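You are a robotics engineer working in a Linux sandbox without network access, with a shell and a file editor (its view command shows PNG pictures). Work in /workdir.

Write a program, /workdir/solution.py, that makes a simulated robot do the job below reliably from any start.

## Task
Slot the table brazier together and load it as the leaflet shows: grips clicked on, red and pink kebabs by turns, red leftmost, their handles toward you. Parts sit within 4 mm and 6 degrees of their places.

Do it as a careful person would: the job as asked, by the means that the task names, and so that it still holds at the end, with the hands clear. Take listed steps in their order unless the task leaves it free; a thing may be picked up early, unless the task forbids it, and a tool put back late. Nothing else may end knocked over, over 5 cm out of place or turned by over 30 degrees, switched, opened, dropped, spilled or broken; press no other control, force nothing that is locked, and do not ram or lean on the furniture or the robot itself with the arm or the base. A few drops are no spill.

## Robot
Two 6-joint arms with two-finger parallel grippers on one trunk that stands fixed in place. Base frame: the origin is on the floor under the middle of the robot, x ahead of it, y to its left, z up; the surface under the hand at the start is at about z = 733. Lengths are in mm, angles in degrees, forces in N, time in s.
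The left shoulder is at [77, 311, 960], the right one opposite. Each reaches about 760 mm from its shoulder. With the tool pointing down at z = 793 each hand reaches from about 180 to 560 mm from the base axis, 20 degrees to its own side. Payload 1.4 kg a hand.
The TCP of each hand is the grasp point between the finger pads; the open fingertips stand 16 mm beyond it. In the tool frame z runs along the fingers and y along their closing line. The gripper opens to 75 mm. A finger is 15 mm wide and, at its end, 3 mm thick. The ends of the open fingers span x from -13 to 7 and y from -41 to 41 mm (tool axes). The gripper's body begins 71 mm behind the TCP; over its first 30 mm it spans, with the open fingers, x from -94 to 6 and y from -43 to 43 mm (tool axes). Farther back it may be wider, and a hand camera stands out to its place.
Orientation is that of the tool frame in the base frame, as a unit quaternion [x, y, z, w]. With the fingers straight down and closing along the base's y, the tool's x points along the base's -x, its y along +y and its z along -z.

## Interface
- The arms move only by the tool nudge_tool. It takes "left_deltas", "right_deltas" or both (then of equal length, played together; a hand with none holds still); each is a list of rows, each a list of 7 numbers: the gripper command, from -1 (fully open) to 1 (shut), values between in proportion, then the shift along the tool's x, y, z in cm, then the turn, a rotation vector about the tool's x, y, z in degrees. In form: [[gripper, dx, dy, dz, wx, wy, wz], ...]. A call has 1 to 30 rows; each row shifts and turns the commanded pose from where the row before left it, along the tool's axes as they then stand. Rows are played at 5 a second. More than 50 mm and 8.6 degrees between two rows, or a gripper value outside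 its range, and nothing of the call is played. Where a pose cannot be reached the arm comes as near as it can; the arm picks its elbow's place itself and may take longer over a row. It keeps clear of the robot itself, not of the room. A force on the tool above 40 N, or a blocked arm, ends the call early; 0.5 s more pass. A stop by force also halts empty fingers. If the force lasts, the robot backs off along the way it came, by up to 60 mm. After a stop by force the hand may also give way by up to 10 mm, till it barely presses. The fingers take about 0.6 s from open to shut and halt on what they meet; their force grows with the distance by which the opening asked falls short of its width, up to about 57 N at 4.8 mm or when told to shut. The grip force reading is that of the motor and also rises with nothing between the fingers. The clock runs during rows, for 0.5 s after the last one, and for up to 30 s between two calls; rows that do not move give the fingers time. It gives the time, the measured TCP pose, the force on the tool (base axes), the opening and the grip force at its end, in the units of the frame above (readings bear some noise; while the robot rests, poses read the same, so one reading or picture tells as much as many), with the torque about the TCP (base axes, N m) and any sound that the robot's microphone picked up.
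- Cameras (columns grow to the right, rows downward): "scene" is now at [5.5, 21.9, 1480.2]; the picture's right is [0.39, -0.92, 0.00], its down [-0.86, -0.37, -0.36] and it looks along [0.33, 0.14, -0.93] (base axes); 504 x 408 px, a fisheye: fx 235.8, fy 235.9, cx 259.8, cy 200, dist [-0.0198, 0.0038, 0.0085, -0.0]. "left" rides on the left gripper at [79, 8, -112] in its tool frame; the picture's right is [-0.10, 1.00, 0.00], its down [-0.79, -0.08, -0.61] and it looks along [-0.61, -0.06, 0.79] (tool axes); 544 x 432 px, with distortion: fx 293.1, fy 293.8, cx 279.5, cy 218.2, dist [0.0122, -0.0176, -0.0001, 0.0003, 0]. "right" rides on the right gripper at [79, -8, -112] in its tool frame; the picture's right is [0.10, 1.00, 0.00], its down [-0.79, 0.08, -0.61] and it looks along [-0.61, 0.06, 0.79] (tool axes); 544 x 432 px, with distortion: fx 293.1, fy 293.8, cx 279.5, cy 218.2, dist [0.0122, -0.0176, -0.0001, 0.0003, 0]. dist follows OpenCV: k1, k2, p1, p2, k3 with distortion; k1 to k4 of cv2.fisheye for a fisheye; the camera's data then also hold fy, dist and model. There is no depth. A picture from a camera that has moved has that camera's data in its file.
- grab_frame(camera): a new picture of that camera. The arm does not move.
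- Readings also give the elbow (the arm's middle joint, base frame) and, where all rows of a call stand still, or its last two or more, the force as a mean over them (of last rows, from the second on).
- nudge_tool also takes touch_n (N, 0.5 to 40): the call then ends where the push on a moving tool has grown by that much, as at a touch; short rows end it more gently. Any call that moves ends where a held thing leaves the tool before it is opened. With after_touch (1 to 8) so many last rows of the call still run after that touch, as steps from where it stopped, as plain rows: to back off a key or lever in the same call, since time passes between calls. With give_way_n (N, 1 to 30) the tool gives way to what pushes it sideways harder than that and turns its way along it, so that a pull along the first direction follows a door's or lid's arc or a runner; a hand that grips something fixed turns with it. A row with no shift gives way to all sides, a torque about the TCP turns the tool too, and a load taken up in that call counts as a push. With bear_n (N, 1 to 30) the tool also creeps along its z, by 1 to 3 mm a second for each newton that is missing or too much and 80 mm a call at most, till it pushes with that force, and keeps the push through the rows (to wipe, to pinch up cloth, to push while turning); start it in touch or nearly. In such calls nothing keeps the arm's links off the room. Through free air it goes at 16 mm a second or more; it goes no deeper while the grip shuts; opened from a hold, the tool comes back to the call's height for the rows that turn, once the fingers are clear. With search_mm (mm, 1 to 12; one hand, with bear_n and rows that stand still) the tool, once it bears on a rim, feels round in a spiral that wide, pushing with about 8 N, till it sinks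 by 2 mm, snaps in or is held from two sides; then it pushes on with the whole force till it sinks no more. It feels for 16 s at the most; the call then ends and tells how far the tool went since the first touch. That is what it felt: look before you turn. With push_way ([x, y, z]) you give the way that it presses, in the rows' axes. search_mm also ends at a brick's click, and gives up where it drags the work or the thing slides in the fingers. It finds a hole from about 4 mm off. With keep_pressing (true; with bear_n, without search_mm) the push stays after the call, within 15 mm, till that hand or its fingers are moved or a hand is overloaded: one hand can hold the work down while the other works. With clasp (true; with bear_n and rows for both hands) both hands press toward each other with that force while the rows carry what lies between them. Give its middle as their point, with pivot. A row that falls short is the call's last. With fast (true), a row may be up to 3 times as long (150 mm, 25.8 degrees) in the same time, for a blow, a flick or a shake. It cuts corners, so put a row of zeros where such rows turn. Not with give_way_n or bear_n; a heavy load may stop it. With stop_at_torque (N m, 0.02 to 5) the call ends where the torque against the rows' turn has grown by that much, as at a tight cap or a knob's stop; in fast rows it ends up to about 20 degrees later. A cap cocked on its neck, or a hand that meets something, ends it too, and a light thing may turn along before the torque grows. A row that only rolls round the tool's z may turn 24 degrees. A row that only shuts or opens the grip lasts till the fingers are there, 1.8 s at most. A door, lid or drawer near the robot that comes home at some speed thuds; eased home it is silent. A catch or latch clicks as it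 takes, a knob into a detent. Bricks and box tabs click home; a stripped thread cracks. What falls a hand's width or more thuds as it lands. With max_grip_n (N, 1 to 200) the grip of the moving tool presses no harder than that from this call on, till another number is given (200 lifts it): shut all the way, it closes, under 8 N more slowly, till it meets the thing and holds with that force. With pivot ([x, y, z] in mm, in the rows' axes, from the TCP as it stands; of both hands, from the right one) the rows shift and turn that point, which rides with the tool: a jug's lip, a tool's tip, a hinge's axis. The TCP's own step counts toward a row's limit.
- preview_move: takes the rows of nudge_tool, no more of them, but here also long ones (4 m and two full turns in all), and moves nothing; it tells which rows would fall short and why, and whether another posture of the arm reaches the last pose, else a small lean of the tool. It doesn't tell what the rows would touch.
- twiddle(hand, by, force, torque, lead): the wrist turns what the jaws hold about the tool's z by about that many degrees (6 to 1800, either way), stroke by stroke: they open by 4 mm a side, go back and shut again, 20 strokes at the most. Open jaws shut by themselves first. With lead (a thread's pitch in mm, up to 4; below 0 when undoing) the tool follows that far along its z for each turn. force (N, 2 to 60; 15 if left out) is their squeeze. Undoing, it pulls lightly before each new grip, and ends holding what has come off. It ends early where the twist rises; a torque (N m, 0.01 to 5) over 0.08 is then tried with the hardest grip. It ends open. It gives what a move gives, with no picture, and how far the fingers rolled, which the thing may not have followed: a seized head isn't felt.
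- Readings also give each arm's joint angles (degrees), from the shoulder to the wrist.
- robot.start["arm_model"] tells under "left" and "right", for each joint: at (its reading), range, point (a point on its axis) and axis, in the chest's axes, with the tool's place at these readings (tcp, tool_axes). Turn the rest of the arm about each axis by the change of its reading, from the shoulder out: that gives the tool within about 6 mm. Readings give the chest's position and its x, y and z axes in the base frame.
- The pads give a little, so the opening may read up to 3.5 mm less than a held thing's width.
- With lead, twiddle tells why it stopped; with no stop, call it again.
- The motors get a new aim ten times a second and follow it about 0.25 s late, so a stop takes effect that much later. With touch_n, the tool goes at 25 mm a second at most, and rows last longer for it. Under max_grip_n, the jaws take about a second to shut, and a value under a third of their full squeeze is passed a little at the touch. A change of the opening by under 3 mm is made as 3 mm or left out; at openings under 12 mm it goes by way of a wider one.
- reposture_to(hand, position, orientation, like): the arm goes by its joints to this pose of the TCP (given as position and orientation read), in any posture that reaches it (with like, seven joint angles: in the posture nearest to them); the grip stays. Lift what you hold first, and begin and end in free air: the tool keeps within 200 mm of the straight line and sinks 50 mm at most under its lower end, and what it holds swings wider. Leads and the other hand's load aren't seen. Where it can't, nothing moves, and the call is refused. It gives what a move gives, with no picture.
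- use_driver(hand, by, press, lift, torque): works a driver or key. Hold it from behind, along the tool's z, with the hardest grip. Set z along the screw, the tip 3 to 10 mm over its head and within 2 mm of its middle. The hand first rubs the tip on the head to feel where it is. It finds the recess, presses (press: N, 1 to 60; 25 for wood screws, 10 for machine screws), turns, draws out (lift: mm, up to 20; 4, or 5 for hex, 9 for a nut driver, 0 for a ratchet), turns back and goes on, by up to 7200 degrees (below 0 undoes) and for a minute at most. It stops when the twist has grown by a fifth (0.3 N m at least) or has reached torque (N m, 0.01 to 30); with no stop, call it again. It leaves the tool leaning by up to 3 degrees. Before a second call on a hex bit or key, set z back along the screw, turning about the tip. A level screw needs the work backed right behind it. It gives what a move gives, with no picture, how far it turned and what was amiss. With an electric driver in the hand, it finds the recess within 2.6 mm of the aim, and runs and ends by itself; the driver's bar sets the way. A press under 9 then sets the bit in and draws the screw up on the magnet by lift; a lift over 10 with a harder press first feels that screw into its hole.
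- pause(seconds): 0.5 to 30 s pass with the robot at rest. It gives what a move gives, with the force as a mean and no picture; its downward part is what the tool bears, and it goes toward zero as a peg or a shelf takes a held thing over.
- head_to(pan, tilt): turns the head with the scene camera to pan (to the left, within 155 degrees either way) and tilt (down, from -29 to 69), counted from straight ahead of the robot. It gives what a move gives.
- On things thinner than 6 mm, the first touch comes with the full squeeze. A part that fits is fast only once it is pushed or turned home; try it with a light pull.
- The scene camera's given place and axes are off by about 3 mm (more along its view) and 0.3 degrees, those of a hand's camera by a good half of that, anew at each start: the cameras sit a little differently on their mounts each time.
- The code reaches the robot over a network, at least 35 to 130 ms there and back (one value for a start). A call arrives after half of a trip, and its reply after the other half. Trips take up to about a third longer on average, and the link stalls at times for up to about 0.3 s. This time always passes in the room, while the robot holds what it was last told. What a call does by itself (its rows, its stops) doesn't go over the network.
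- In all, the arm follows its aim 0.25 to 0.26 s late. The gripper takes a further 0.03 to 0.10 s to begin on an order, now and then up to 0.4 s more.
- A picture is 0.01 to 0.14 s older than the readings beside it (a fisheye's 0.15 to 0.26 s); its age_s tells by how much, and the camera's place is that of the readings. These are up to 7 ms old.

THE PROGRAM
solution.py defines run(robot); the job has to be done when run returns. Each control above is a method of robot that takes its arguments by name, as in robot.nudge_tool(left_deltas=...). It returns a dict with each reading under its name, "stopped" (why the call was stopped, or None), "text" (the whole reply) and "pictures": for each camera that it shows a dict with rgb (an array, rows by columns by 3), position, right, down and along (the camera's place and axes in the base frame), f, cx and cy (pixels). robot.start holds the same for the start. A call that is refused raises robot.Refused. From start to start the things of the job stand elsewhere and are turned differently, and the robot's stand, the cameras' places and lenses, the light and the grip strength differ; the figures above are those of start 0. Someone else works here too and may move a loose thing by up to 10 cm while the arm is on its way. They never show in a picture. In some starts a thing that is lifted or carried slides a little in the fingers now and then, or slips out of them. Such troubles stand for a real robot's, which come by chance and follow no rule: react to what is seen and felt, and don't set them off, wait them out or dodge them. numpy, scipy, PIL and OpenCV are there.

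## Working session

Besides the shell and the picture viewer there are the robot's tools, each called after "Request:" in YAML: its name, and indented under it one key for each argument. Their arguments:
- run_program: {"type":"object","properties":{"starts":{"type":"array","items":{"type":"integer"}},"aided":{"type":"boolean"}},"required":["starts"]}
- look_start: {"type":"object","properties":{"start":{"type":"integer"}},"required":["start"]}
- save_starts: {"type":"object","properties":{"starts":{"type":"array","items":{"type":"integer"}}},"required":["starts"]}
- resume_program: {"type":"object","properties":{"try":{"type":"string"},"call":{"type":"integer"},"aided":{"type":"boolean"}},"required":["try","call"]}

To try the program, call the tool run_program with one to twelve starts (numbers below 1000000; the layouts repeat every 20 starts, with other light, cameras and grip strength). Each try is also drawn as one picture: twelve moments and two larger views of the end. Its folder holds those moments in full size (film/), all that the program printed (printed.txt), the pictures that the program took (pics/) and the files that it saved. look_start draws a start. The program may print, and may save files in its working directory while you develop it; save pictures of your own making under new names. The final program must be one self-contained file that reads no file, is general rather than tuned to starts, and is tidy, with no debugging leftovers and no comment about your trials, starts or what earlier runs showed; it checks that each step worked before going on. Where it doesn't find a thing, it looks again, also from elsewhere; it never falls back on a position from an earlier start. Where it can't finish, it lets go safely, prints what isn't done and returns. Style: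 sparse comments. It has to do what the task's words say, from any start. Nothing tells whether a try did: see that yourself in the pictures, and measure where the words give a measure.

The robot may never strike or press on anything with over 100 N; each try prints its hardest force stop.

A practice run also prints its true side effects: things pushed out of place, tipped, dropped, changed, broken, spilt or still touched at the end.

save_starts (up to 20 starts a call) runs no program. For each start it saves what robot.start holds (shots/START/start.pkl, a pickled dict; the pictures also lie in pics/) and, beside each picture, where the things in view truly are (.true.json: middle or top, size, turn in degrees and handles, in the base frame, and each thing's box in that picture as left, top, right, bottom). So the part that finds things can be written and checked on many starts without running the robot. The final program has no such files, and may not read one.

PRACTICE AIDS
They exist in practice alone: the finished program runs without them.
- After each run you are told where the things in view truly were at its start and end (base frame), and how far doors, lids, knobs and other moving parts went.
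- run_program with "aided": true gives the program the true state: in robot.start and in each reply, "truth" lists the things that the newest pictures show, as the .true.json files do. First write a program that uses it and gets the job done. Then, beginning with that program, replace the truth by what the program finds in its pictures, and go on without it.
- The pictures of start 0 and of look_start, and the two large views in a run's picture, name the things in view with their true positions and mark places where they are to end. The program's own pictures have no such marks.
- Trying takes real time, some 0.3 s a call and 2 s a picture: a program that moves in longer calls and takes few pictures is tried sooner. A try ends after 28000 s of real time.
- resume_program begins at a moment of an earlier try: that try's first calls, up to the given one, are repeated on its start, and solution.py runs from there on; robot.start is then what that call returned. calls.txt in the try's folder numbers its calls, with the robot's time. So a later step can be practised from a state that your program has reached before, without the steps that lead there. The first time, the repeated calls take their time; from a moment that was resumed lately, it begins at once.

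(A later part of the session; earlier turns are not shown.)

```bash
cd /workdir; wc -l src/*.py; cat src/i_handling.py
```

```text
   160 src/a_geometry.py
   248 src/b_shapes.py
   175 src/c_belief.py
   253 src/d_vision.py
   401 src/e_search.py
   287 src/f_motion.py
   259 src/g_looking.py
   199 src/h_grasps.py
   254 src/i_handling.py
   476 src/j_job.py
  2712 total
from h_grasps import *  # DEV


# ---------------------------------------------------------------- handling

def shows(found):
    return found.ok and found.seen > 5


class Handler(Finder):
    """Picks things up, passes them from hand to hand and puts them down."""

    def __init__(self, robot):
        super().__init__(robot)
        self.grasp, self.placed, self.missed = {}, {}, []

    def slack(self, name):
        hand = self.belief.things[name].parent
        if hand not in HANDS:
            return super().slack(name)
        rock = 0.3 if self.grasp[hand].style == "flat" and "plate" in name else 1.5
        return [4, 0.5, 4, rock, 8, rock], self.belief.pose(hand)

    def confirm(self, name, *cameras):
        """Makes sure by the first camera that shows it well that the thing is where it is believed to be."""
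        if not any(shows(self.observe(camera, [name])[name]) for camera in cameras):
            raise Lost(name)

    def close_on(self, hand, name, g):
        B = self.belief
        width = self.jaws(hand, 0, g.force)
        note("closed", width, to_vector(B.relative(name, hand, g.pose)[0]))  # DEV
        if not max(g.width - 6, 1) < width < g.width + (13 if g.style == "skew" else 4):
            self.jaws(hand, g.opening, g.force)
            return False
        B.attach(name, hand)
        self.grasp[hand] = g
        if g.style == "skew":
            B.put(name, KINDS[name], inv(g.held), [0.01] * 6, hand)
            B.loosen(name, [3, 0.5, 2.5, 3, 4, 1], B.pose(hand))
        else:
            B.loosen(name, [0.7, 4, 0.7, 4, 1, 4], B.pose(hand))
            B.constrain(name, hand, np.eye(4), [99, 0.3, 99, 3 if g.style == "edge" else 0.4, 99, 0.6], g.pose)
        return True

    def let_go(self, hand, name, parent=None):
        self.belief.attach(name, parent)
        self.relax(hand)
        self.jaws(hand, self.grasp[hand].opening, self.grasp[hand].force)

    def seize(self, hand, name, g):
        """Looks at the thing from above, goes down and shuts the fingers on it."""
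        B = self.belief

        def over(height, depth=-g.run):
            return shift(z=height) @ B.pose(name) @ g.pose @ shift(z=depth)

        high = max(headroom(B, name, B.pose(name), over(0)), 20)
        self.park(OTHER[hand])
        self.jaws(hand, g.opening)
        for _ in range(3):
            self.go(hand, over(high))
            self.confirm(name, hand)
            if gap(B.pose(hand), over(high))[0] < 8:
                break
        self.settle(hand, over(high), 2)
        self.glide(hand, over(0), 70)
        if gap(B.pose(hand), over(0))[0] < 7:
            self.settle(hand, over(0), 1.5)
            self.glide(hand, over(0, g.push), 40, contact=True)
        note("at grasp", self.lag(hand))  # DEV
        if gap(B.pose(hand), over(0, 0))[0] > 6 + g.push or not self.close_on(hand, name, g):
            self.missed.append((name, g.pose))
            self.glide(hand, over(max((B.pose(hand) - over(0))[2, 3], 0)))
            self.glide(hand, over(high))
            raise Setback(f"missed {name}")

    def pick(self, hand, name, g):
        B = self.belief
        self.seize(hand, name, g)
        T, self.origin[name] = B.pose(hand), B.pose(name)
        self.fallen.pop(name, None)
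        if self.glide(hand, shift(z=max(headroom(B, name, B.pose(name), T), g.lift)) @ T, 50):
            raise Setback(f"{name} did not come along")
        self.confirm(name, hand, "scene")
        note("in hand", B.opening[hand], to_vector(B.relative(name, hand, g.held)[0]))  # DEV

    def meeting(self, giver, name, choices, costs):
        """A pose in the air at which the other hand can take the thing, and its grasp there; or None."""
        B, taker = self.belief, OTHER[giver]
        local = B.relative(name, giver)[0]
        costs = taking_costs(giver, self.grasp[giver], local, choices, costs)
        usable = [k for k in np.argsort(costs)[:24] if np.isfinite(costs[k])]
        joints = self.rng.uniform((-70, 0, 0, -20, -70, -110), (10, 0, 0, 100, 70, 110), (1500, 6))
        tools = forward(giver, joints * (SIDE[giver], 1, 1, 1, 1, 1))
        tools[:, :3, 3] = self.rng.uniform((320, -90, 920), (470, 130, 1030), (len(tools), 3))
        spare = B.solve(giver, tools @ shift(z=-40))[1]
        spare = np.minimum(spare, B.solve(giver, tools)[1])
        tools, spare = tools[spare > 8], spare[spare > 8]
        taking = tools[:, None] @ local @ choices.pose[usable]
        theirs = np.minimum(B.solve(taker, taking)[1], B.solve(taker, taking @ shift(z=-55))[1])
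        spare = np.minimum(spare[:, None], theirs)
        cost = np.where(spare > 8, 40 / spare, np.inf) + costs[usable]
        cost += 1.5 * (tools[:, None, 2, 2] + taking[..., 2, 2])
        before = dict(B.joints)
        try:
            for i, k in zip(*np.unravel_index(np.argsort(cost, None)[:80], cost.shape)):
                g = choices[usable[k]]
                B.joints[giver] = B.solve(giver, tools[i])[0]
                both = np.array([taking[i, k], taking[i, k] @ shift(z=-55)])
                if (np.isfinite(cost[i, k]) and clearance(B, giver, tools[i], ignore=[taker]) > 25
                        and clearance(B, taker, both, g.opening, [name, giver]).min() > 25
                        and clearance(B, taker, both, g.opening, [name]).min() > 6):
                    return tools[i], g
        finally:
            B.joints.update(before)
        return None

    def hand_over(self, giver, name, T, g):
        B, taker = self.belief, OTHER[giver]

        def before(distance):
            return B.pose(name) @ g.pose @ shift(z=-distance)

        self.park(taker)
        self.go(giver, T)
        self.confirm(name, giver, "scene")
        self.jaws(taker, g.opening)
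        self.go(taker, before(55))
        self.confirm(name, taker, giver)
        self.glide(taker, before(42), 60, within=2)
        self.observe(taker, [name])
        self.settle(taker, before(42), 2)
        self.glide(taker, before(0), 50, contact=True)
        note("taking", self.lag(taker))  # DEV
        if not self.close_on(taker, name, g):
            self.glide(taker, B.pose(taker) @ shift(z=-55))
            raise Setback(f"missed {name}")
        self.follow(taker, [B.joints[taker]], contact=True)
        self.relax(giver)
        self.jaws(giver, self.grasp[giver].opening)
        self.glide(giver, B.pose(giver) @ shift(z=-40))
        self.park(giver)
        self.confirm(name, taker, "scene")

    def press(self, hand):
        """Pushes straight down, harder and harder, till a snap has been heard."""
        for force in (6, 12, 18, 24, 29, 33):
            if "snap" in self.heard or self.bear(hand, force):
                break
        if self.belief.pressing[hand]:
            self.bear(hand, 0.0)
        return "snap" in self.heard

    def bear(self, hand, force):
        self.belief.pressing[hand] = force
        note("press", force, to_vector(self.belief.pose(hand)), self.lag(hand), self.reply[hand + "_wrist_force"])  # DEV
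        return self.follow(hand, [self.aim[hand]], contact=True)

    def lower(self, hand, name, T):
        """Sets the held thing down at T, outside the brazier."""
        B = self.belief

        def over(height):
            return shift(z=height) @ T @ inv(B.relative(name, hand)[0])

        self.park(OTHER[hand])
        self.go(hand, over(50))
        self.observe(hand, [name])
        self.glide(hand, over(10), 60, within=2)
        self.glide(hand, over(-1), 40, contact=True)
        if (B.pose(name) - T)[2, 3] > 4:
            raise Setback(f"{name} does not reach the table")
        self.let_go(hand, name)
        enter(B, name, B.things[name].kind, settled(B.shape(name), T), 3)
        self.glide(hand, shift(z=60) @ B.pose(hand))
        self.confirm(name, hand, "scene")

    def misfit(self, name, place):
        return to_vector(inv(place.pose) @ self.belief.relative(name, place.on)[0])

    def compare(self, name, other, cameras):
        """Measures where the held thing is against another, in pictures from several sides."""
        views, fits = [], []
        for camera in cameras:
            fits.append(self.observe(camera, [name, other])[name])
            for view in views * fits[-1].moved:
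                fit(self.belief, view, [name])
            views.append(self.view)
        if not any(map(shows, fits)):
            raise Lost(name)

    def put(self, hand, name, place):
        """Lowers the held thing into its place and lets go."""
        B, helper, stage = self.belief, OTHER[hand], place.stage
        focus = [name, place.on]

        def over(height, aside=(0, 0)):
            return shift(z=height) @ B.pose(place.on) @ place.pose @ shift(*aside) @ inv(B.relative(name, hand)[0])

        def dips(aside):
            self.glide(hand, over(stage.entry + 4, aside), 40, within=0.6)
            self.glide(hand, over(stage.entry - stage.dip, aside), 25, contact=True)
            note("dip", aside, self.misfit(name, place), self.lag(hand))  # DEV
            return self.misfit(name, place)[2] < stage.entry - 0.6 * stage.dip

        self.park(helper)
        self.go(hand, over(stage.rise))
        if place.on != "base":
            B.loosen(place.on, [0.2, 0.2, 0.2, 0.7, 0.1, 0.1])
        support = self.observe(hand, focus)[place.on]
        if support.seen > 8 and not support.ok:
            self.confirm("base", "scene")
        self.settle(hand, over(stage.rise), 3)
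        B.loosen(name, [1, 0.2, 1, 0.2, 1, 0.2], B.pose(hand))
        mouth = carry(B.pose(place.on) @ place.pose, [(0, 0, stage.entry)])
        H = B.relative(name, place.on)[1]
        posted = any(self.aim_camera(helper, mouth, focus, H, (190, far), margin)
                     for far, margin in ((320, 45), (380, 45), (380, 34)))
        cameras = [hand, helper if posted else "scene"]
        for _ in range(3):
            self.glide(hand, over(stage.entry + 8), 60, within=2)
            note("blind", self.misfit(name, place))  # DEV
            self.compare(name, place.on, cameras)
            note("mouth", self.misfit(name, place), B.spread(name, place.on))  # DEV
            self.heard = ""
            if not stage.dip:
                self.settle(hand, over(stage.entry + 8))
            elif not any(map(dips, stage.hops)):
                continue
            if place.on != "base":
                # The support rocks in its sockets; the part takes it along to where it stands upright.
                B.put(place.on, KINDS[place.on], self.placed[place.on].pose, [0.5] * 6, "base")
            if stage.play[1] > 2:
                self.glide(hand, over(stage.steps[0] + 9), 50, within=1)
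            for height in stage.steps:
                self.glide(hand, over(height), 40, contact=True)
                short = self.misfit(name, place)[2]
                if short > height + 7:
                    break
            note("down", self.misfit(name, place), self.lag(hand))  # DEV
            if "snap" in self.heard or short < stage.safe and (not stage.snap or self.press(hand)):
                break
        else:
            self.glide(hand, over(stage.rise))
            raise Setback(f"{name} does not go in")
        self.let_go(hand, name, "base")
        self.placed[name] = place
        B.loosen(name, [1, 1, 2 + max(short, 0), 2, 2, 1])
        B.constrain(name, place.on, place.pose, stage.play)
        rise = max(headroom(B, name, B.pose(name), B.pose(hand)) + 10, stage.rise / 2)
        self.glide(hand, shift(z=rise) @ B.pose(hand), 70)
        self.confirm(name, *cameras[::-1], "scene")
        note("placed", self.misfit(name, place))  # DEV
```

```bash
cd /workdir; cat src/j_job.py
```

```text
from i_handling import *  # DEV


# ---------------------------------------------------------------- job

def stage(kind, spots, rise, entry, play, dip=0, hops=((0, 0),), steps=(-3,), safe=4.5, turns=(0, 180), snap=False,
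          on=None):
    """One picture of the leaflet. The spots are in the frame of the base, whose x points to the robot's left.
    A part comes in from `rise` above its spot, meets its guides at `entry` and is within them `dip` lower; if it
    catches, it is tried a little aside, by each of the `hops`. It goes on down by the heights in `steps`, may be
    let go below the height `safe`, from where its weight takes it home, and is left with some `play`."""
    return SimpleNamespace(**locals())


def notches(xs):
    return [shift(x, 0, FLOOR + SIDE_RISE + NOTCH + 1) @ turn("z", -90) for x in xs]


AROUND = ((0, 0), (0, 1.5), (0, -1.5), (2, 0), (-2, 0))
ACROSS = [(0, y) for y in (0, 0.7, -0.7, 1.4, -1.4, 0, 2.1, -2.1)]
STAGES = [
    stage("end_plate", [shift(x, 0, FLOOR) @ turn("z", 90) for x in (END_X, -END_X)], 55, 20,
          (0.6, 0.5, 0.6, 1, 0.2, 0.3), 10, AROUND, safe=9),
    stage("side_plate", [shift(0, y, FLOOR + SIDE_RISE) for y in (SIDE_Y, -SIDE_Y)], 88, 65,
          (0.7, 0.7, 0.6, 1, 0.2, 0.3), 10, AROUND, (24, 10, -3), 27),
    stage("grate", [shift(0, 0, FLOOR + LEDGE)], 100, 70, (9, 9, 0.6, 0.2, 0.2, 9), 10),
    stage("briquette", [shift(x, 0, FLOOR + LEDGE + 18.8) for x in (68, -68)], 90, 12, (9, 9, 0.7, 2, 0.5, 9),
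          steps=(6,), safe=10.5),
    stage("grip", [shift(x, 0, FLOOR + TAB_TOP - 16) @ turn("z", 90) for x in (END_X, -END_X)], 50, 16,
          (1, 0.5, 1, 1, 1, 1), 5, ACROSS, safe=9.5, snap=True, on="end_plate"),
    stage("red_kebab", notches(NOTCHES[::-2]), 45, 8, (9, 1, 0.7, 3, 0.5, 0.7), steps=(-1.5,), turns=(0,)),
    stage("pink_kebab", notches(NOTCHES[-2::-2]), 45, 8, (9, 1, 0.7, 3, 0.5, 0.7), steps=(-1.5,), turns=(0,))]
PASSING, GIVE_UP = 6.0, 7
SMALL = ("briquette", "grip")
MOVABLE = SMALL + ("grate",)
TROUBLES = (Setback, ArithmeticError, LookupError, ValueError)


def by_air(kind, g):
    """Whether a thing held in this grasp goes straight to the other hand, rather than by way of the table."""
    return "plate" in kind or g.style == "ends"


def reach_cost(belief, bases):
    """How awkward the hardest seats are for each pose of the base, by grasps in which their parts can come."""
    bases, total = bases @ turn("z", 180 * (heading(bases) < 0)), 0
    for stage, spot in ((STAGES[1], 1), (STAGES[2], 0), (STAGES[5], 0), (STAGES[6], 0)):
        choices, names, best = grasps(stage.kind), belief.named(stage.kind), 8
        plain = choices.cost == 0
        for hand, angle in itertools.product(HANDS, stage.turns):
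            usable = np.full(plain.sum(), stage.kind == "side_plate" or not names)
            for name in names:
                picks = grasps_at(hand, stage.kind, belief.pose(name))[plain]
                usable |= np.isfinite(rate(belief, hand, name, belief.pose(name), picks, 0, 4, 3.5))
            tools = (bases @ stage.spots[spot] @ turn("z", angle))[:, None] @ choices.pose[plain][usable]
            costs = awkwardness(belief, hand, tools, shift(z=stage.rise) @ tools, 4) + (hand == "right") * (spot == 1)
            best = np.minimum(best, costs.min(1, initial=8))
        total = total + best ** 3
    return np.cbrt(total)


def floor_room(belief, names, points):
    """Distance of points on the table from the footprints of the named things."""
    free = np.uint8(relief(belief, names) == 0)
    signed = cv2.distanceTransform(free, cv2.DIST_L2, 5) - cv2.distanceTransform(1 - free, cv2.DIST_L2, 5)
    return 2 * sample(signed, cells(points))


def rim_room(belief, names, bases):
    """Room between the named things and the rim of the base, for each of its poses."""
    ring = np.array(rounded(150, 102.5, 10))
    rim = np.vstack([np.linspace(a, b, int(norm(a - b) / 14) + 1, False) for a, b in zip(ring, np.roll(ring, 1, 0))])
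    return floor_room(belief, names, carry(bases, np.c_[rim, np.zeros(len(rim))])).min(1)


def plan_slide(belief, leeway):
    """Poses that slide the base past its neighbours till it lies across, with all its seats in reach.
    Parts that are easily moved may be in the way, at a price."""
    start, loose = belief.pose("base"), belief.named(*MOVABLE)
    askew = abs(wrap(heading(start) - 90, 180))
    if askew < 15.5 and reach_cost(belief, start[None])[0] < 2.8 + leeway:
        return []
    axes = span(120, 8), span(128, 8), span(110 if askew > 40 else 20 + 5 * round(askew / 5), 5)
    dx, dy, angle = grid(*axes)
    poses = shift(dx, dy) @ start @ turn("z", angle)
    room = rim_room(belief, set(belief.things) - {"base", *loose}, poses)
    crowding = np.minimum(np.exp((14 - room) / 5), 1e4)
    spacing = np.array([rim_room(belief, [name], poses) for name in loose]).reshape(-1, len(poses))
    large = np.array([name == "grate" for name in loose])
    hindrance = crowding + (5 + 5 * large) @ ramp(spacing, 18, 8)
    index = np.arange(len(poses)).reshape([len(axis) for axis in axes])
    edges = []
    for step in list(itertools.product((-1, 0, 1), repeat=3))[14:]:
        a, b = (index[tuple(slice(max(s * k, 0), n + min(s * k, 0)) for k, n in zip(step, index.shape))].ravel()
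                for s in (1, -1))
        edges.append((norm(np.array(step) * (8, 8, 12)) * (1 + (hindrance[a] + hindrance[b]) / 4), a, b))
    weight, a, b = np.concatenate(edges, 1)
    graph = coo_matrix((weight, (a.astype(int), b.astype(int))), (len(poses),) * 2)
    cost, before = dijkstra(graph, False, len(poses) // 2, return_predecessors=True)
    askew = np.abs(wrap(heading(poses) - 90, 180))
    hemmed = (120 + 200 * large) @ ramp(spacing + 12 * large[:, None], 32, 20)
    cost += np.where(askew < 14, 60 * crowding + hemmed + 2 * askew, np.inf)
    cost += 5 * np.maximum(np.abs(poses[:, 0, 3] - 485) - 20, 0)
    goals = np.r_[np.argsort(cost)[:400], np.argsort(cost + 1e4 * (poses[:, 0, 3] > 495))[:400]]
    route = [goals[np.argmin(cost[goals] + 20 * np.maximum(reach_cost(belief, poses[goals]), 2) ** 3)]]
    while before[route[-1]] >= 0:
        route.append(before[route[-1]])
    note("slide", poses[route[0]][:2, 3], heading(poses[route[0]]), room[route[::-1]].round(), reach_cost(belief, poses[route[:1]]))  # DEV
    return list(poses[route[-2::-1]])


def blockers(belief, route):
    """The parts that the base would brush on its route, or hem in at the end."""
    rooms = {name: rim_room(belief, [name], np.array(route)) for name in belief.named(*MOVABLE) * bool(route)}
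    return [name for name, room in rooms.items() if room.min() < 8 or room[-1] < 20 * (name != "grate")]


class Job(Handler):
    """Works through the leaflet."""

    def __init__(self, robot):
        super().__init__(robot)
        self.setbacks, self.slides, self.route = 0, 0, []

    def slide_base(self, route):
        """Pinches the rim of the base and slides it along the first part of the route."""
        B, choices, route = self.belief, grasps("base"), route[:9]
        costs = np.array([[rate(B, hand, "base", T, choices) for T in [B.pose("base")] + route]
                          for hand in HANDS]).max(1) + choices.cost
        move = to_vector(inv(B.pose("base")) @ route[-1])
        push = unit(np.r_[move[:2], 130 * move[5] * DEG])
        costs += np.abs(130 * push[2] - choices.pose[:, 0, 3] * push[1] + choices.pose[:, 1, 3] * push[0]) / 50
        if not np.isfinite(costs.min()):
            if len(route) == 1:
                raise Setback("no hold on the base")
            return self.slide_base(route[:len(route) // 2])
        k, best = np.unravel_index(costs.argmin(), costs.shape)
        hand, g = HANDS[k], choices[best]
        self.seize(hand, "base", g)
        local = inv(B.pose("base")) @ B.pose(hand)
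        try:
            for T in route:
                if self.glide(hand, T @ local, 45):
                    raise Setback("the base is stuck")
            self.settle(hand, T @ local, 1.5, 5)
            note("slid", to_vector(inv(T) @ B.pose("base")), self.trim[hand])  # DEV
        finally:
            self.let_go(hand, "base")
            T = B.pose("base")
            B.put("base", "base", shift(*T[:2, 3], TABLE) @ turn("z", heading(T)), [5, 5, 0.4, 0.1, 0.1, 2.5])
        self.glide(hand, shift(z=60) @ B.pose(hand))
        self.confirm("base", hand, "scene")

    def places(self, stage):
        """The ways in which a part may sit in the first free spot of a stage."""
        facing = turn("z", 0 if heading(self.belief.pose("base")) > 0 else 180)
        taken = {place.spot: name for name, place in self.placed.items()}
        for k, spot in enumerate(stage.spots):
            if (stage.kind, k) not in taken:
                on = taken.get((stage.on, k), "base")
                pose = (facing if on == "base" else inv(self.placed[on].pose) @ facing) @ spot
                return [SimpleNamespace(stage=stage, on=on, pose=pose @ turn("z", angle), spot=(stage.kind, k))
                        for angle in stage.turns]
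        return []

    def seat_costs(self, hand, name, places, choices, **limits):
        B, costs = self.belief, np.full((len(places), len(choices)), np.inf)
        usable = np.isin(choices.style, ("flat", "edge"))
        held = choices[usable]
        held.pose = held.held
        for row, place in zip(costs, places * int(usable.any())):
            T = shift(z=1.5 * max(place.stage.steps[-1], 0)) @ B.pose(place.on) @ place.pose
            row[usable] = rate(B, hand, name, T, held, place.stage.rise, **limits)
            if len(place.stage.hops) > 1:
                # Pushed by a hand that leans much, a part locks in its guides.
                row[usable] += (tilt(T @ held.pose) / 39) ** 10
        return costs

    def onward_costs(self, name, places):
        """For each hand and grasp: the cost of seating the thing, and of doing so or else passing it on."""
        choices, onward = grasps(KINDS[name]), {}
        direct = {hand: self.seat_costs(hand, name, places, choices).min(0) for hand in HANDS}
        for hand in HANDS:
            theirs, costs = direct[OTHER[hand]], direct[hand].copy()
            theirs = np.where(theirs <= np.sort(theirs)[5], theirs, np.inf)
            for k in np.flatnonzero((choices.style == "flat") & (costs > 2 * PASSING)):
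                g = choices[k]
                taken = taking_costs(hand, g, inv(g.held), choices, theirs) if by_air(KINDS[name], g) else theirs
                costs[k] = min(costs[k], 2 * PASSING + min(taken.min(), theirs.min() + 15))
            onward[hand] = costs + choices.cost
        return direct, onward

    def pick_costs(self, hand, name, T):
        """The grasps on a thing at T, and their costs. After setbacks chance has a say, so that others get tried."""
        choices = grasps_at(hand, self.belief.things[name].kind, T)
        chance = self.rng.uniform(0, 0.7 * self.setbacks, len(choices))
        for pose in [pose for thing, pose in self.missed if thing == name]:
            far, angle = gap(pose, choices.pose)
            chance += 2 * ((far < 10) & (angle < 12))
        chance[straddles(self.belief, self.belief.named("tray", "base"), T @ choices.pose, choices.opening)] = np.inf
        return choices, rate(self.belief, hand, name, T, choices) + choices.cost + chance

    def choose(self, names, places):
        """The hand, thing and grasp that begin the easiest way to one of the places."""
        B, options, kind = self.belief, [], places[0].stage.kind
        direct, onward = self.onward_costs(names[0], places)
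        for name, hand in itertools.product(names, HANDS):
            choices, first = self.pick_costs(hand, name, B.pose(name))
            first += burden(B, name, names)
            options += [(cost + seat, True, hand, name, g) for cost, seat, g in zip(first, direct[hand], choices)]
            options += [(cost + PASSING * (1 if by_air(kind, g) else 4), not by_air(kind, g), hand, name, g)
                        for cost, g in zip(first, choices)]
        best, choice = np.inf, None
        for cost, final, hand, name, g in sorted(options, key=lambda option: option[0]):
            if not final and cost + onward[OTHER[hand]].min() < best:
                cost += taking_costs(hand, g, inv(g.held), grasps(kind), onward[OTHER[hand]]).min()
            elif not final:
                continue
            if cost < best:
                best, choice = cost, (hand, name, g)
        if choice is None:
            raise Setback(f"no way to take a {kind} to its place")
        note("choose", choice[:2], choice[2].style, to_vector(choice[2].pose), round(best, 1))  # DEV
        return choice

    def actual_grasp(self, hand, name):
        grasp = np.array([self.grasp[hand]], GRASP).view(np.recarray)
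        grasp.held[0] = inv(self.belief.relative(name, hand)[0])
        return grasp

    def free_spots(self, hand, name, worth=lambda poses: 0):
        """Poses on free parts of the table in which the hand can leave the thing, the best first."""
        B, shape, g = self.belief, self.belief.shape(name), self.actual_grasp(hand, name)[0]
        rest = np.eye(4) if g.style == "flat" else self.origin[name]
        rest = shift(*-carry(rest, [shape.middle])[0]) @ rest
        low, high = B.fence + (230, -250)
        x, y, angle = self.rng.uniform((B.front, low, 0), (560, high, 360), (20000, 3)).T
        poses = grounded(shape, shift(x, y) @ turn("z", angle) @ rest)
        points = carry(poses, shape.skin[::len(shape.skin) // 60 + 1])
        room = floor_room(B, set(B.things) - {name}, points).min(1)
        free = (room > 12) & ((points[..., :2] > (B.front + 12, low)) & (points[..., 1:2] < high)).all((1, 2))
        for T in self.route:
            swept = inside(SHAPES["base"], carry(inv(T), points[free] * (1, 1, 0) + (TABLE + 6) * UP)).min(1)
            free[free] = swept > (28 if KINDS[name] in SMALL else 14)
        poses, room = poses[free], room[free]
        costs = awkwardness(B, hand, poses @ g.held, shift(z=60) @ poses @ g.held)
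        costs += (KINDS[name] in SMALL) * np.maximum(32 - room, 0) / 5
        poses, costs = poses[np.isfinite(costs)][:1200], costs[np.isfinite(costs)][:1200]
        if not len(poses):
            return []
        costs += worth(poses) + np.abs(poses[:, 1, 3]) / 150 + self.rng.uniform(0, 1, len(costs))
        roomy = (T for T in poses[np.argsort(costs)[:250]]
                 if clearance(B, hand, T @ g.held, g.opening, (name, OTHER[hand]), {}, sink=20) > 9)
        return list(itertools.islice(roomy, 30))

    def relay(self, hand, name, places):
        """Sets the thing down where either hand can take it anew and reach its place."""
        B, shape = self.belief, self.belief.shape(name)
        direct, onward = self.onward_costs(name, places)
        for h, (k, g) in itertools.product(HANDS, enumerate(grasps(KINDS[name]))):
            if by_air(KINDS[name], g):
                direct[h][k] = PASSING + taking_costs(h, g, inv(g.held), grasps(KINDS[name]), onward[OTHER[h]]).min()
            direct[h][k] = min(direct[h][k], 40)

        def worth(poses):
            rests, best = np.array([settled(shape, T) for T in poses]), 99
            for h in HANDS:
                choices = grasps_at(h, KINDS[name], rests[0])
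                usable = np.isfinite(choices.cost)
                tools = rests[:, None] @ choices.pose[usable]
                costs = awkwardness(B, h, tools, shift(z=50) @ tools) + (choices.cost + direct[h])[usable]
                best = np.minimum(best, costs.min(1))
            return best

        spots = self.free_spots(hand, name, worth)
        costs = [min((self.pick_costs(h, name, settled(shape, T))[1] + direct[h]).min() for h in HANDS) for T in spots]
        if not np.isfinite(costs).any():
            raise Setback(f"no spot to leave {name} for another grasp")
        note("relay", to_vector(spots[np.argmin(costs)]), np.round(costs[:8], 1), min(costs))  # DEV
        self.lower(hand, name, spots[np.argmin(costs + np.arange(len(costs)) / 20)])

    def carry_on(self, hand, name, due):
        """Seats the held thing or, if this grasp can't or its turn has not come, passes it on."""
        kind = KINDS[name]
        places = self.places(next(stage for stage in STAGES if stage.kind == kind))
        costs = self.seat_costs(hand, name, places, self.actual_grasp(hand, name), least=0, tightest=-3)[:, 0]
        note("put", name, hand, places[0].spot, costs.round(1))  # DEV
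        if kind == due.kind and costs.min() > 1.5 * PASSING and by_air(kind, self.grasp[hand]):
            meeting = self.meeting(hand, name, grasps(kind), self.onward_costs(name, places)[1][OTHER[hand]])
            if meeting:
                return self.hand_over(hand, name, *meeting)
            self.setbacks += 1
        if kind == due.kind and np.isfinite(costs.min()):
            return self.put(hand, name, places[costs.argmin()])
        if "plate" in kind:
            return self.lower(hand, name, self.origin[name])
        return self.relay(hand, name, places)

    def clear_away(self, name):
        """Picks up a thing that is in the way of the base."""
        if KINDS[name] == "grip" and name not in self.inspected:
            self.inspect(name)
        T = self.belief.pose(name)
        options = [(cost, hand, g) for hand in HANDS for g, cost in zip(*self.pick_costs(hand, name, T))]
        cost, hand, g = min(options, key=lambda option: option[0])
        if not np.isfinite(cost):
            raise Setback(f"no way to move {name} aside")
        self.pick(hand, name, g)

    def at_hand(self, kind):
        """The parts of a kind that are still to be placed and whose poses are known well."""
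        return [name for name in self.belief.named(kind) if name not in self.placed
                and (kind != "end_plate" or name in self.inspected)]

    def fetch(self, places):
        kind = places[0].stage.kind
        if not self.at_hand(kind):
            for name in set(self.belief.named(kind)) - set(self.placed):
                self.forget(name)
            self.search(kind)
        if not self.at_hand(kind):
            raise Setback(f"no {kind} found")
        for name in sorted(set(self.at_hand(kind)) - self.inspected) * (kind == "grip"):
            self.inspect(name)
        self.pick(*self.choose(self.at_hand(kind), places))

    def sits(self, name):
        misfit = self.misfit(name, self.placed[name]) if name in self.belief.things else np.full(6, 99)
        return norm(misfit[:3]) < 3.2 and norm(misfit[3:]) < 5

    def reconsider(self, name):
        """Settles by pictures from two sides whether a part is off its place or only seemed to be."""
        B, place, shots = self.belief, self.placed[name], []
        B.loosen(name, [2] * 6, shift(*centre(B, name)))
        for _ in range(2):
            self.glance(carry(B.pose(name), B.shape(name).corners), shots, (230, 330))
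        seated = copy.deepcopy(B)
        seated.put(name, KINDS[name], B.relative(place.on, "base")[0] @ place.pose, [0.6] * 6, "base")
        trials = [(recall(seated, shots, name) + 0.06, seated), (recall(B, shots, name), B)]
        note("reconsider", name, [round(t[0], 2) for t in trials], self.misfit(name, place))  # DEV
        adopt_best(B, trials)

    def reopen(self):
        """Counts the parts that do not sit in their places as not placed."""
        for name in list(self.placed):
            if name in self.belief.things and not self.sits(name):
                self.reconsider(name)
            if not self.sits(name):
                print(f"{name} does not sit right")
                del self.placed[name]

    def check(self):
        """Looks the finished brazier over from two sides."""
        B, shots = self.belief, []
        for name in self.placed:
            B.loosen(name, [0.7] * 6, shift(*centre(B, name)))
        points = carry(B.pose("base"), np.c_[rounded(140, 120, 40), [100] * 16])
        for _ in range(2):
            if self.glance(points, shots, (300, 400)):
                for name in B.named("grip", "red_kebab", "pink_kebab"):
                    found = track(B, self.view, name, self.slack(name))
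                    note("check", name, round(found.seen), round(found.quality, 2), self.misfit(name, self.placed[name]))  # DEV
                    if found.seen > 15 and found.quality < 0.4:
                        raise Lost(name)
        self.reopen()

    def step(self):
        """Makes the next move. Returns whether the job is done."""
        B = self.belief
        if "base" not in B.things or not self.calibrated:
            self.search(*COUNTS)
            return False
        self.reopen()
        holding = [(hand, name) for hand in HANDS for name in B.held(hand)]
        if not holding:
            self.route = [] if self.placed else plan_slide(B, 1.0 * self.slides)
        due = next(filter(self.places, STAGES), None)
        if holding:
            self.carry_on(*holding[0], due)
        elif blockers(B, self.route):
            self.clear_away(blockers(B, self.route)[0])
        elif self.route:
            self.slides += 1
            self.slide_base(self.route)
        elif due:
            self.fetch(self.places(due))
        else:
            self.check()
            return not any(map(self.places, STAGES))
        return False

    def back_off(self):
        """Ends all pressing, notes what has slipped away and lifts low hands clear."""
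        B = self.belief
        for hand in HANDS:
            if B.pressing[hand]:
                self.bear(hand, 0.0)
            for name in [name for name in B.held(hand) if B.opening[hand] < max(1, self.grasp[hand].width - 8)]:
                print(f"{name} has slipped out of the fingers")
                self.fallen[name] = B.pose(name)
                self.forget(name)
                self.relax(hand)
            if not B.held(hand) and not self.asked[hand]:
                self.jaws(hand, B.opening[hand] + 16)
            if B.pose(hand)[2, 3] < TALLEST or clearance(B, hand, B.pose(hand), ignore=[OTHER[hand]]) < 10:
                rising = shift(z=[50, 35, 20, 0]) @ B.pose(hand)
                self.glide(hand, rising[np.argmax(B.solve(hand, rising)[1] > 0)], 50)

    def recover(self, setback):
        """Looks at everything anew, and more closely at a thing that fell or was lost from sight."""
        B, name, shots = self.belief, getattr(setback, "name", None), []
        self.back_off()
        strays = sorted(set(self.fallen) - set(B.things))
        self.search()
        for stray in strays:
            self.find_fallen(stray)
        if name not in B.things:
            return
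        if KINDS[name] == "grip":
            self.inspected.discard(name)
        parent = B.things[name].parent
        if parent in HANDS:
            B.loosen(name, [8, 1, 8, 3, 20, 3], B.pose(parent))
            return self.confirm(name, "scene", parent)
        for _ in range(2):
            if self.glance(carry(B.pose(name), B.shape(name).corners), shots, (250, 350)):
                found = track(B, self.view, name, ([10, 10, 6, 6, 6, 8], shift(*centre(B, name))))
                if shows(found) and found.quality > 0.65:
                    return
        if name != "base":
            self.fallen[name] = B.pose(name)
            self.forget(name)
            self.find_fallen(name)
        elif not self.placed:
            self.forget(name)

    def retire(self):
        """Sets down whatever is still held and takes the hands away."""
        B = self.belief
        for hand in HANDS:
            with contextlib.suppress(*TROUBLES):
                self.back_off()
            for name in B.held(hand):
                spots = self.free_spots(hand, name)[:3]
                spots.insert(0 if "plate" in name else 3, self.origin[name])
                for T in spots:
                    with contextlib.suppress(*TROUBLES):
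                        if B.held(hand):
                            self.lower(hand, name, T)
            with contextlib.suppress(*TROUBLES):
                self.park(hand)

    def work(self):
        setback, furthest = None, 0
        for _ in range(150):
            try:
                if setback:
                    self.recover(setback)
                setback = None
                if self.step():
                    break
            except TROUBLES as trouble:
                note(__import__("traceback").format_exc())  # DEV
                print(f"setback: {trouble}")
                setback, self.setbacks = trouble, self.setbacks + 1
                if self.setbacks > GIVE_UP:
                    break
            if len(self.placed) > furthest:
                furthest, self.setbacks = len(self.placed), 0
        self.retire()
        left = [name for name, kind in KINDS.items() if name not in self.placed and any(s.kind == kind for s in STAGES)]
        print("not done: " + ", ".join(left) if left else "the brazier is assembled and loaded")


def run(robot):
    Job(robot).work()
```

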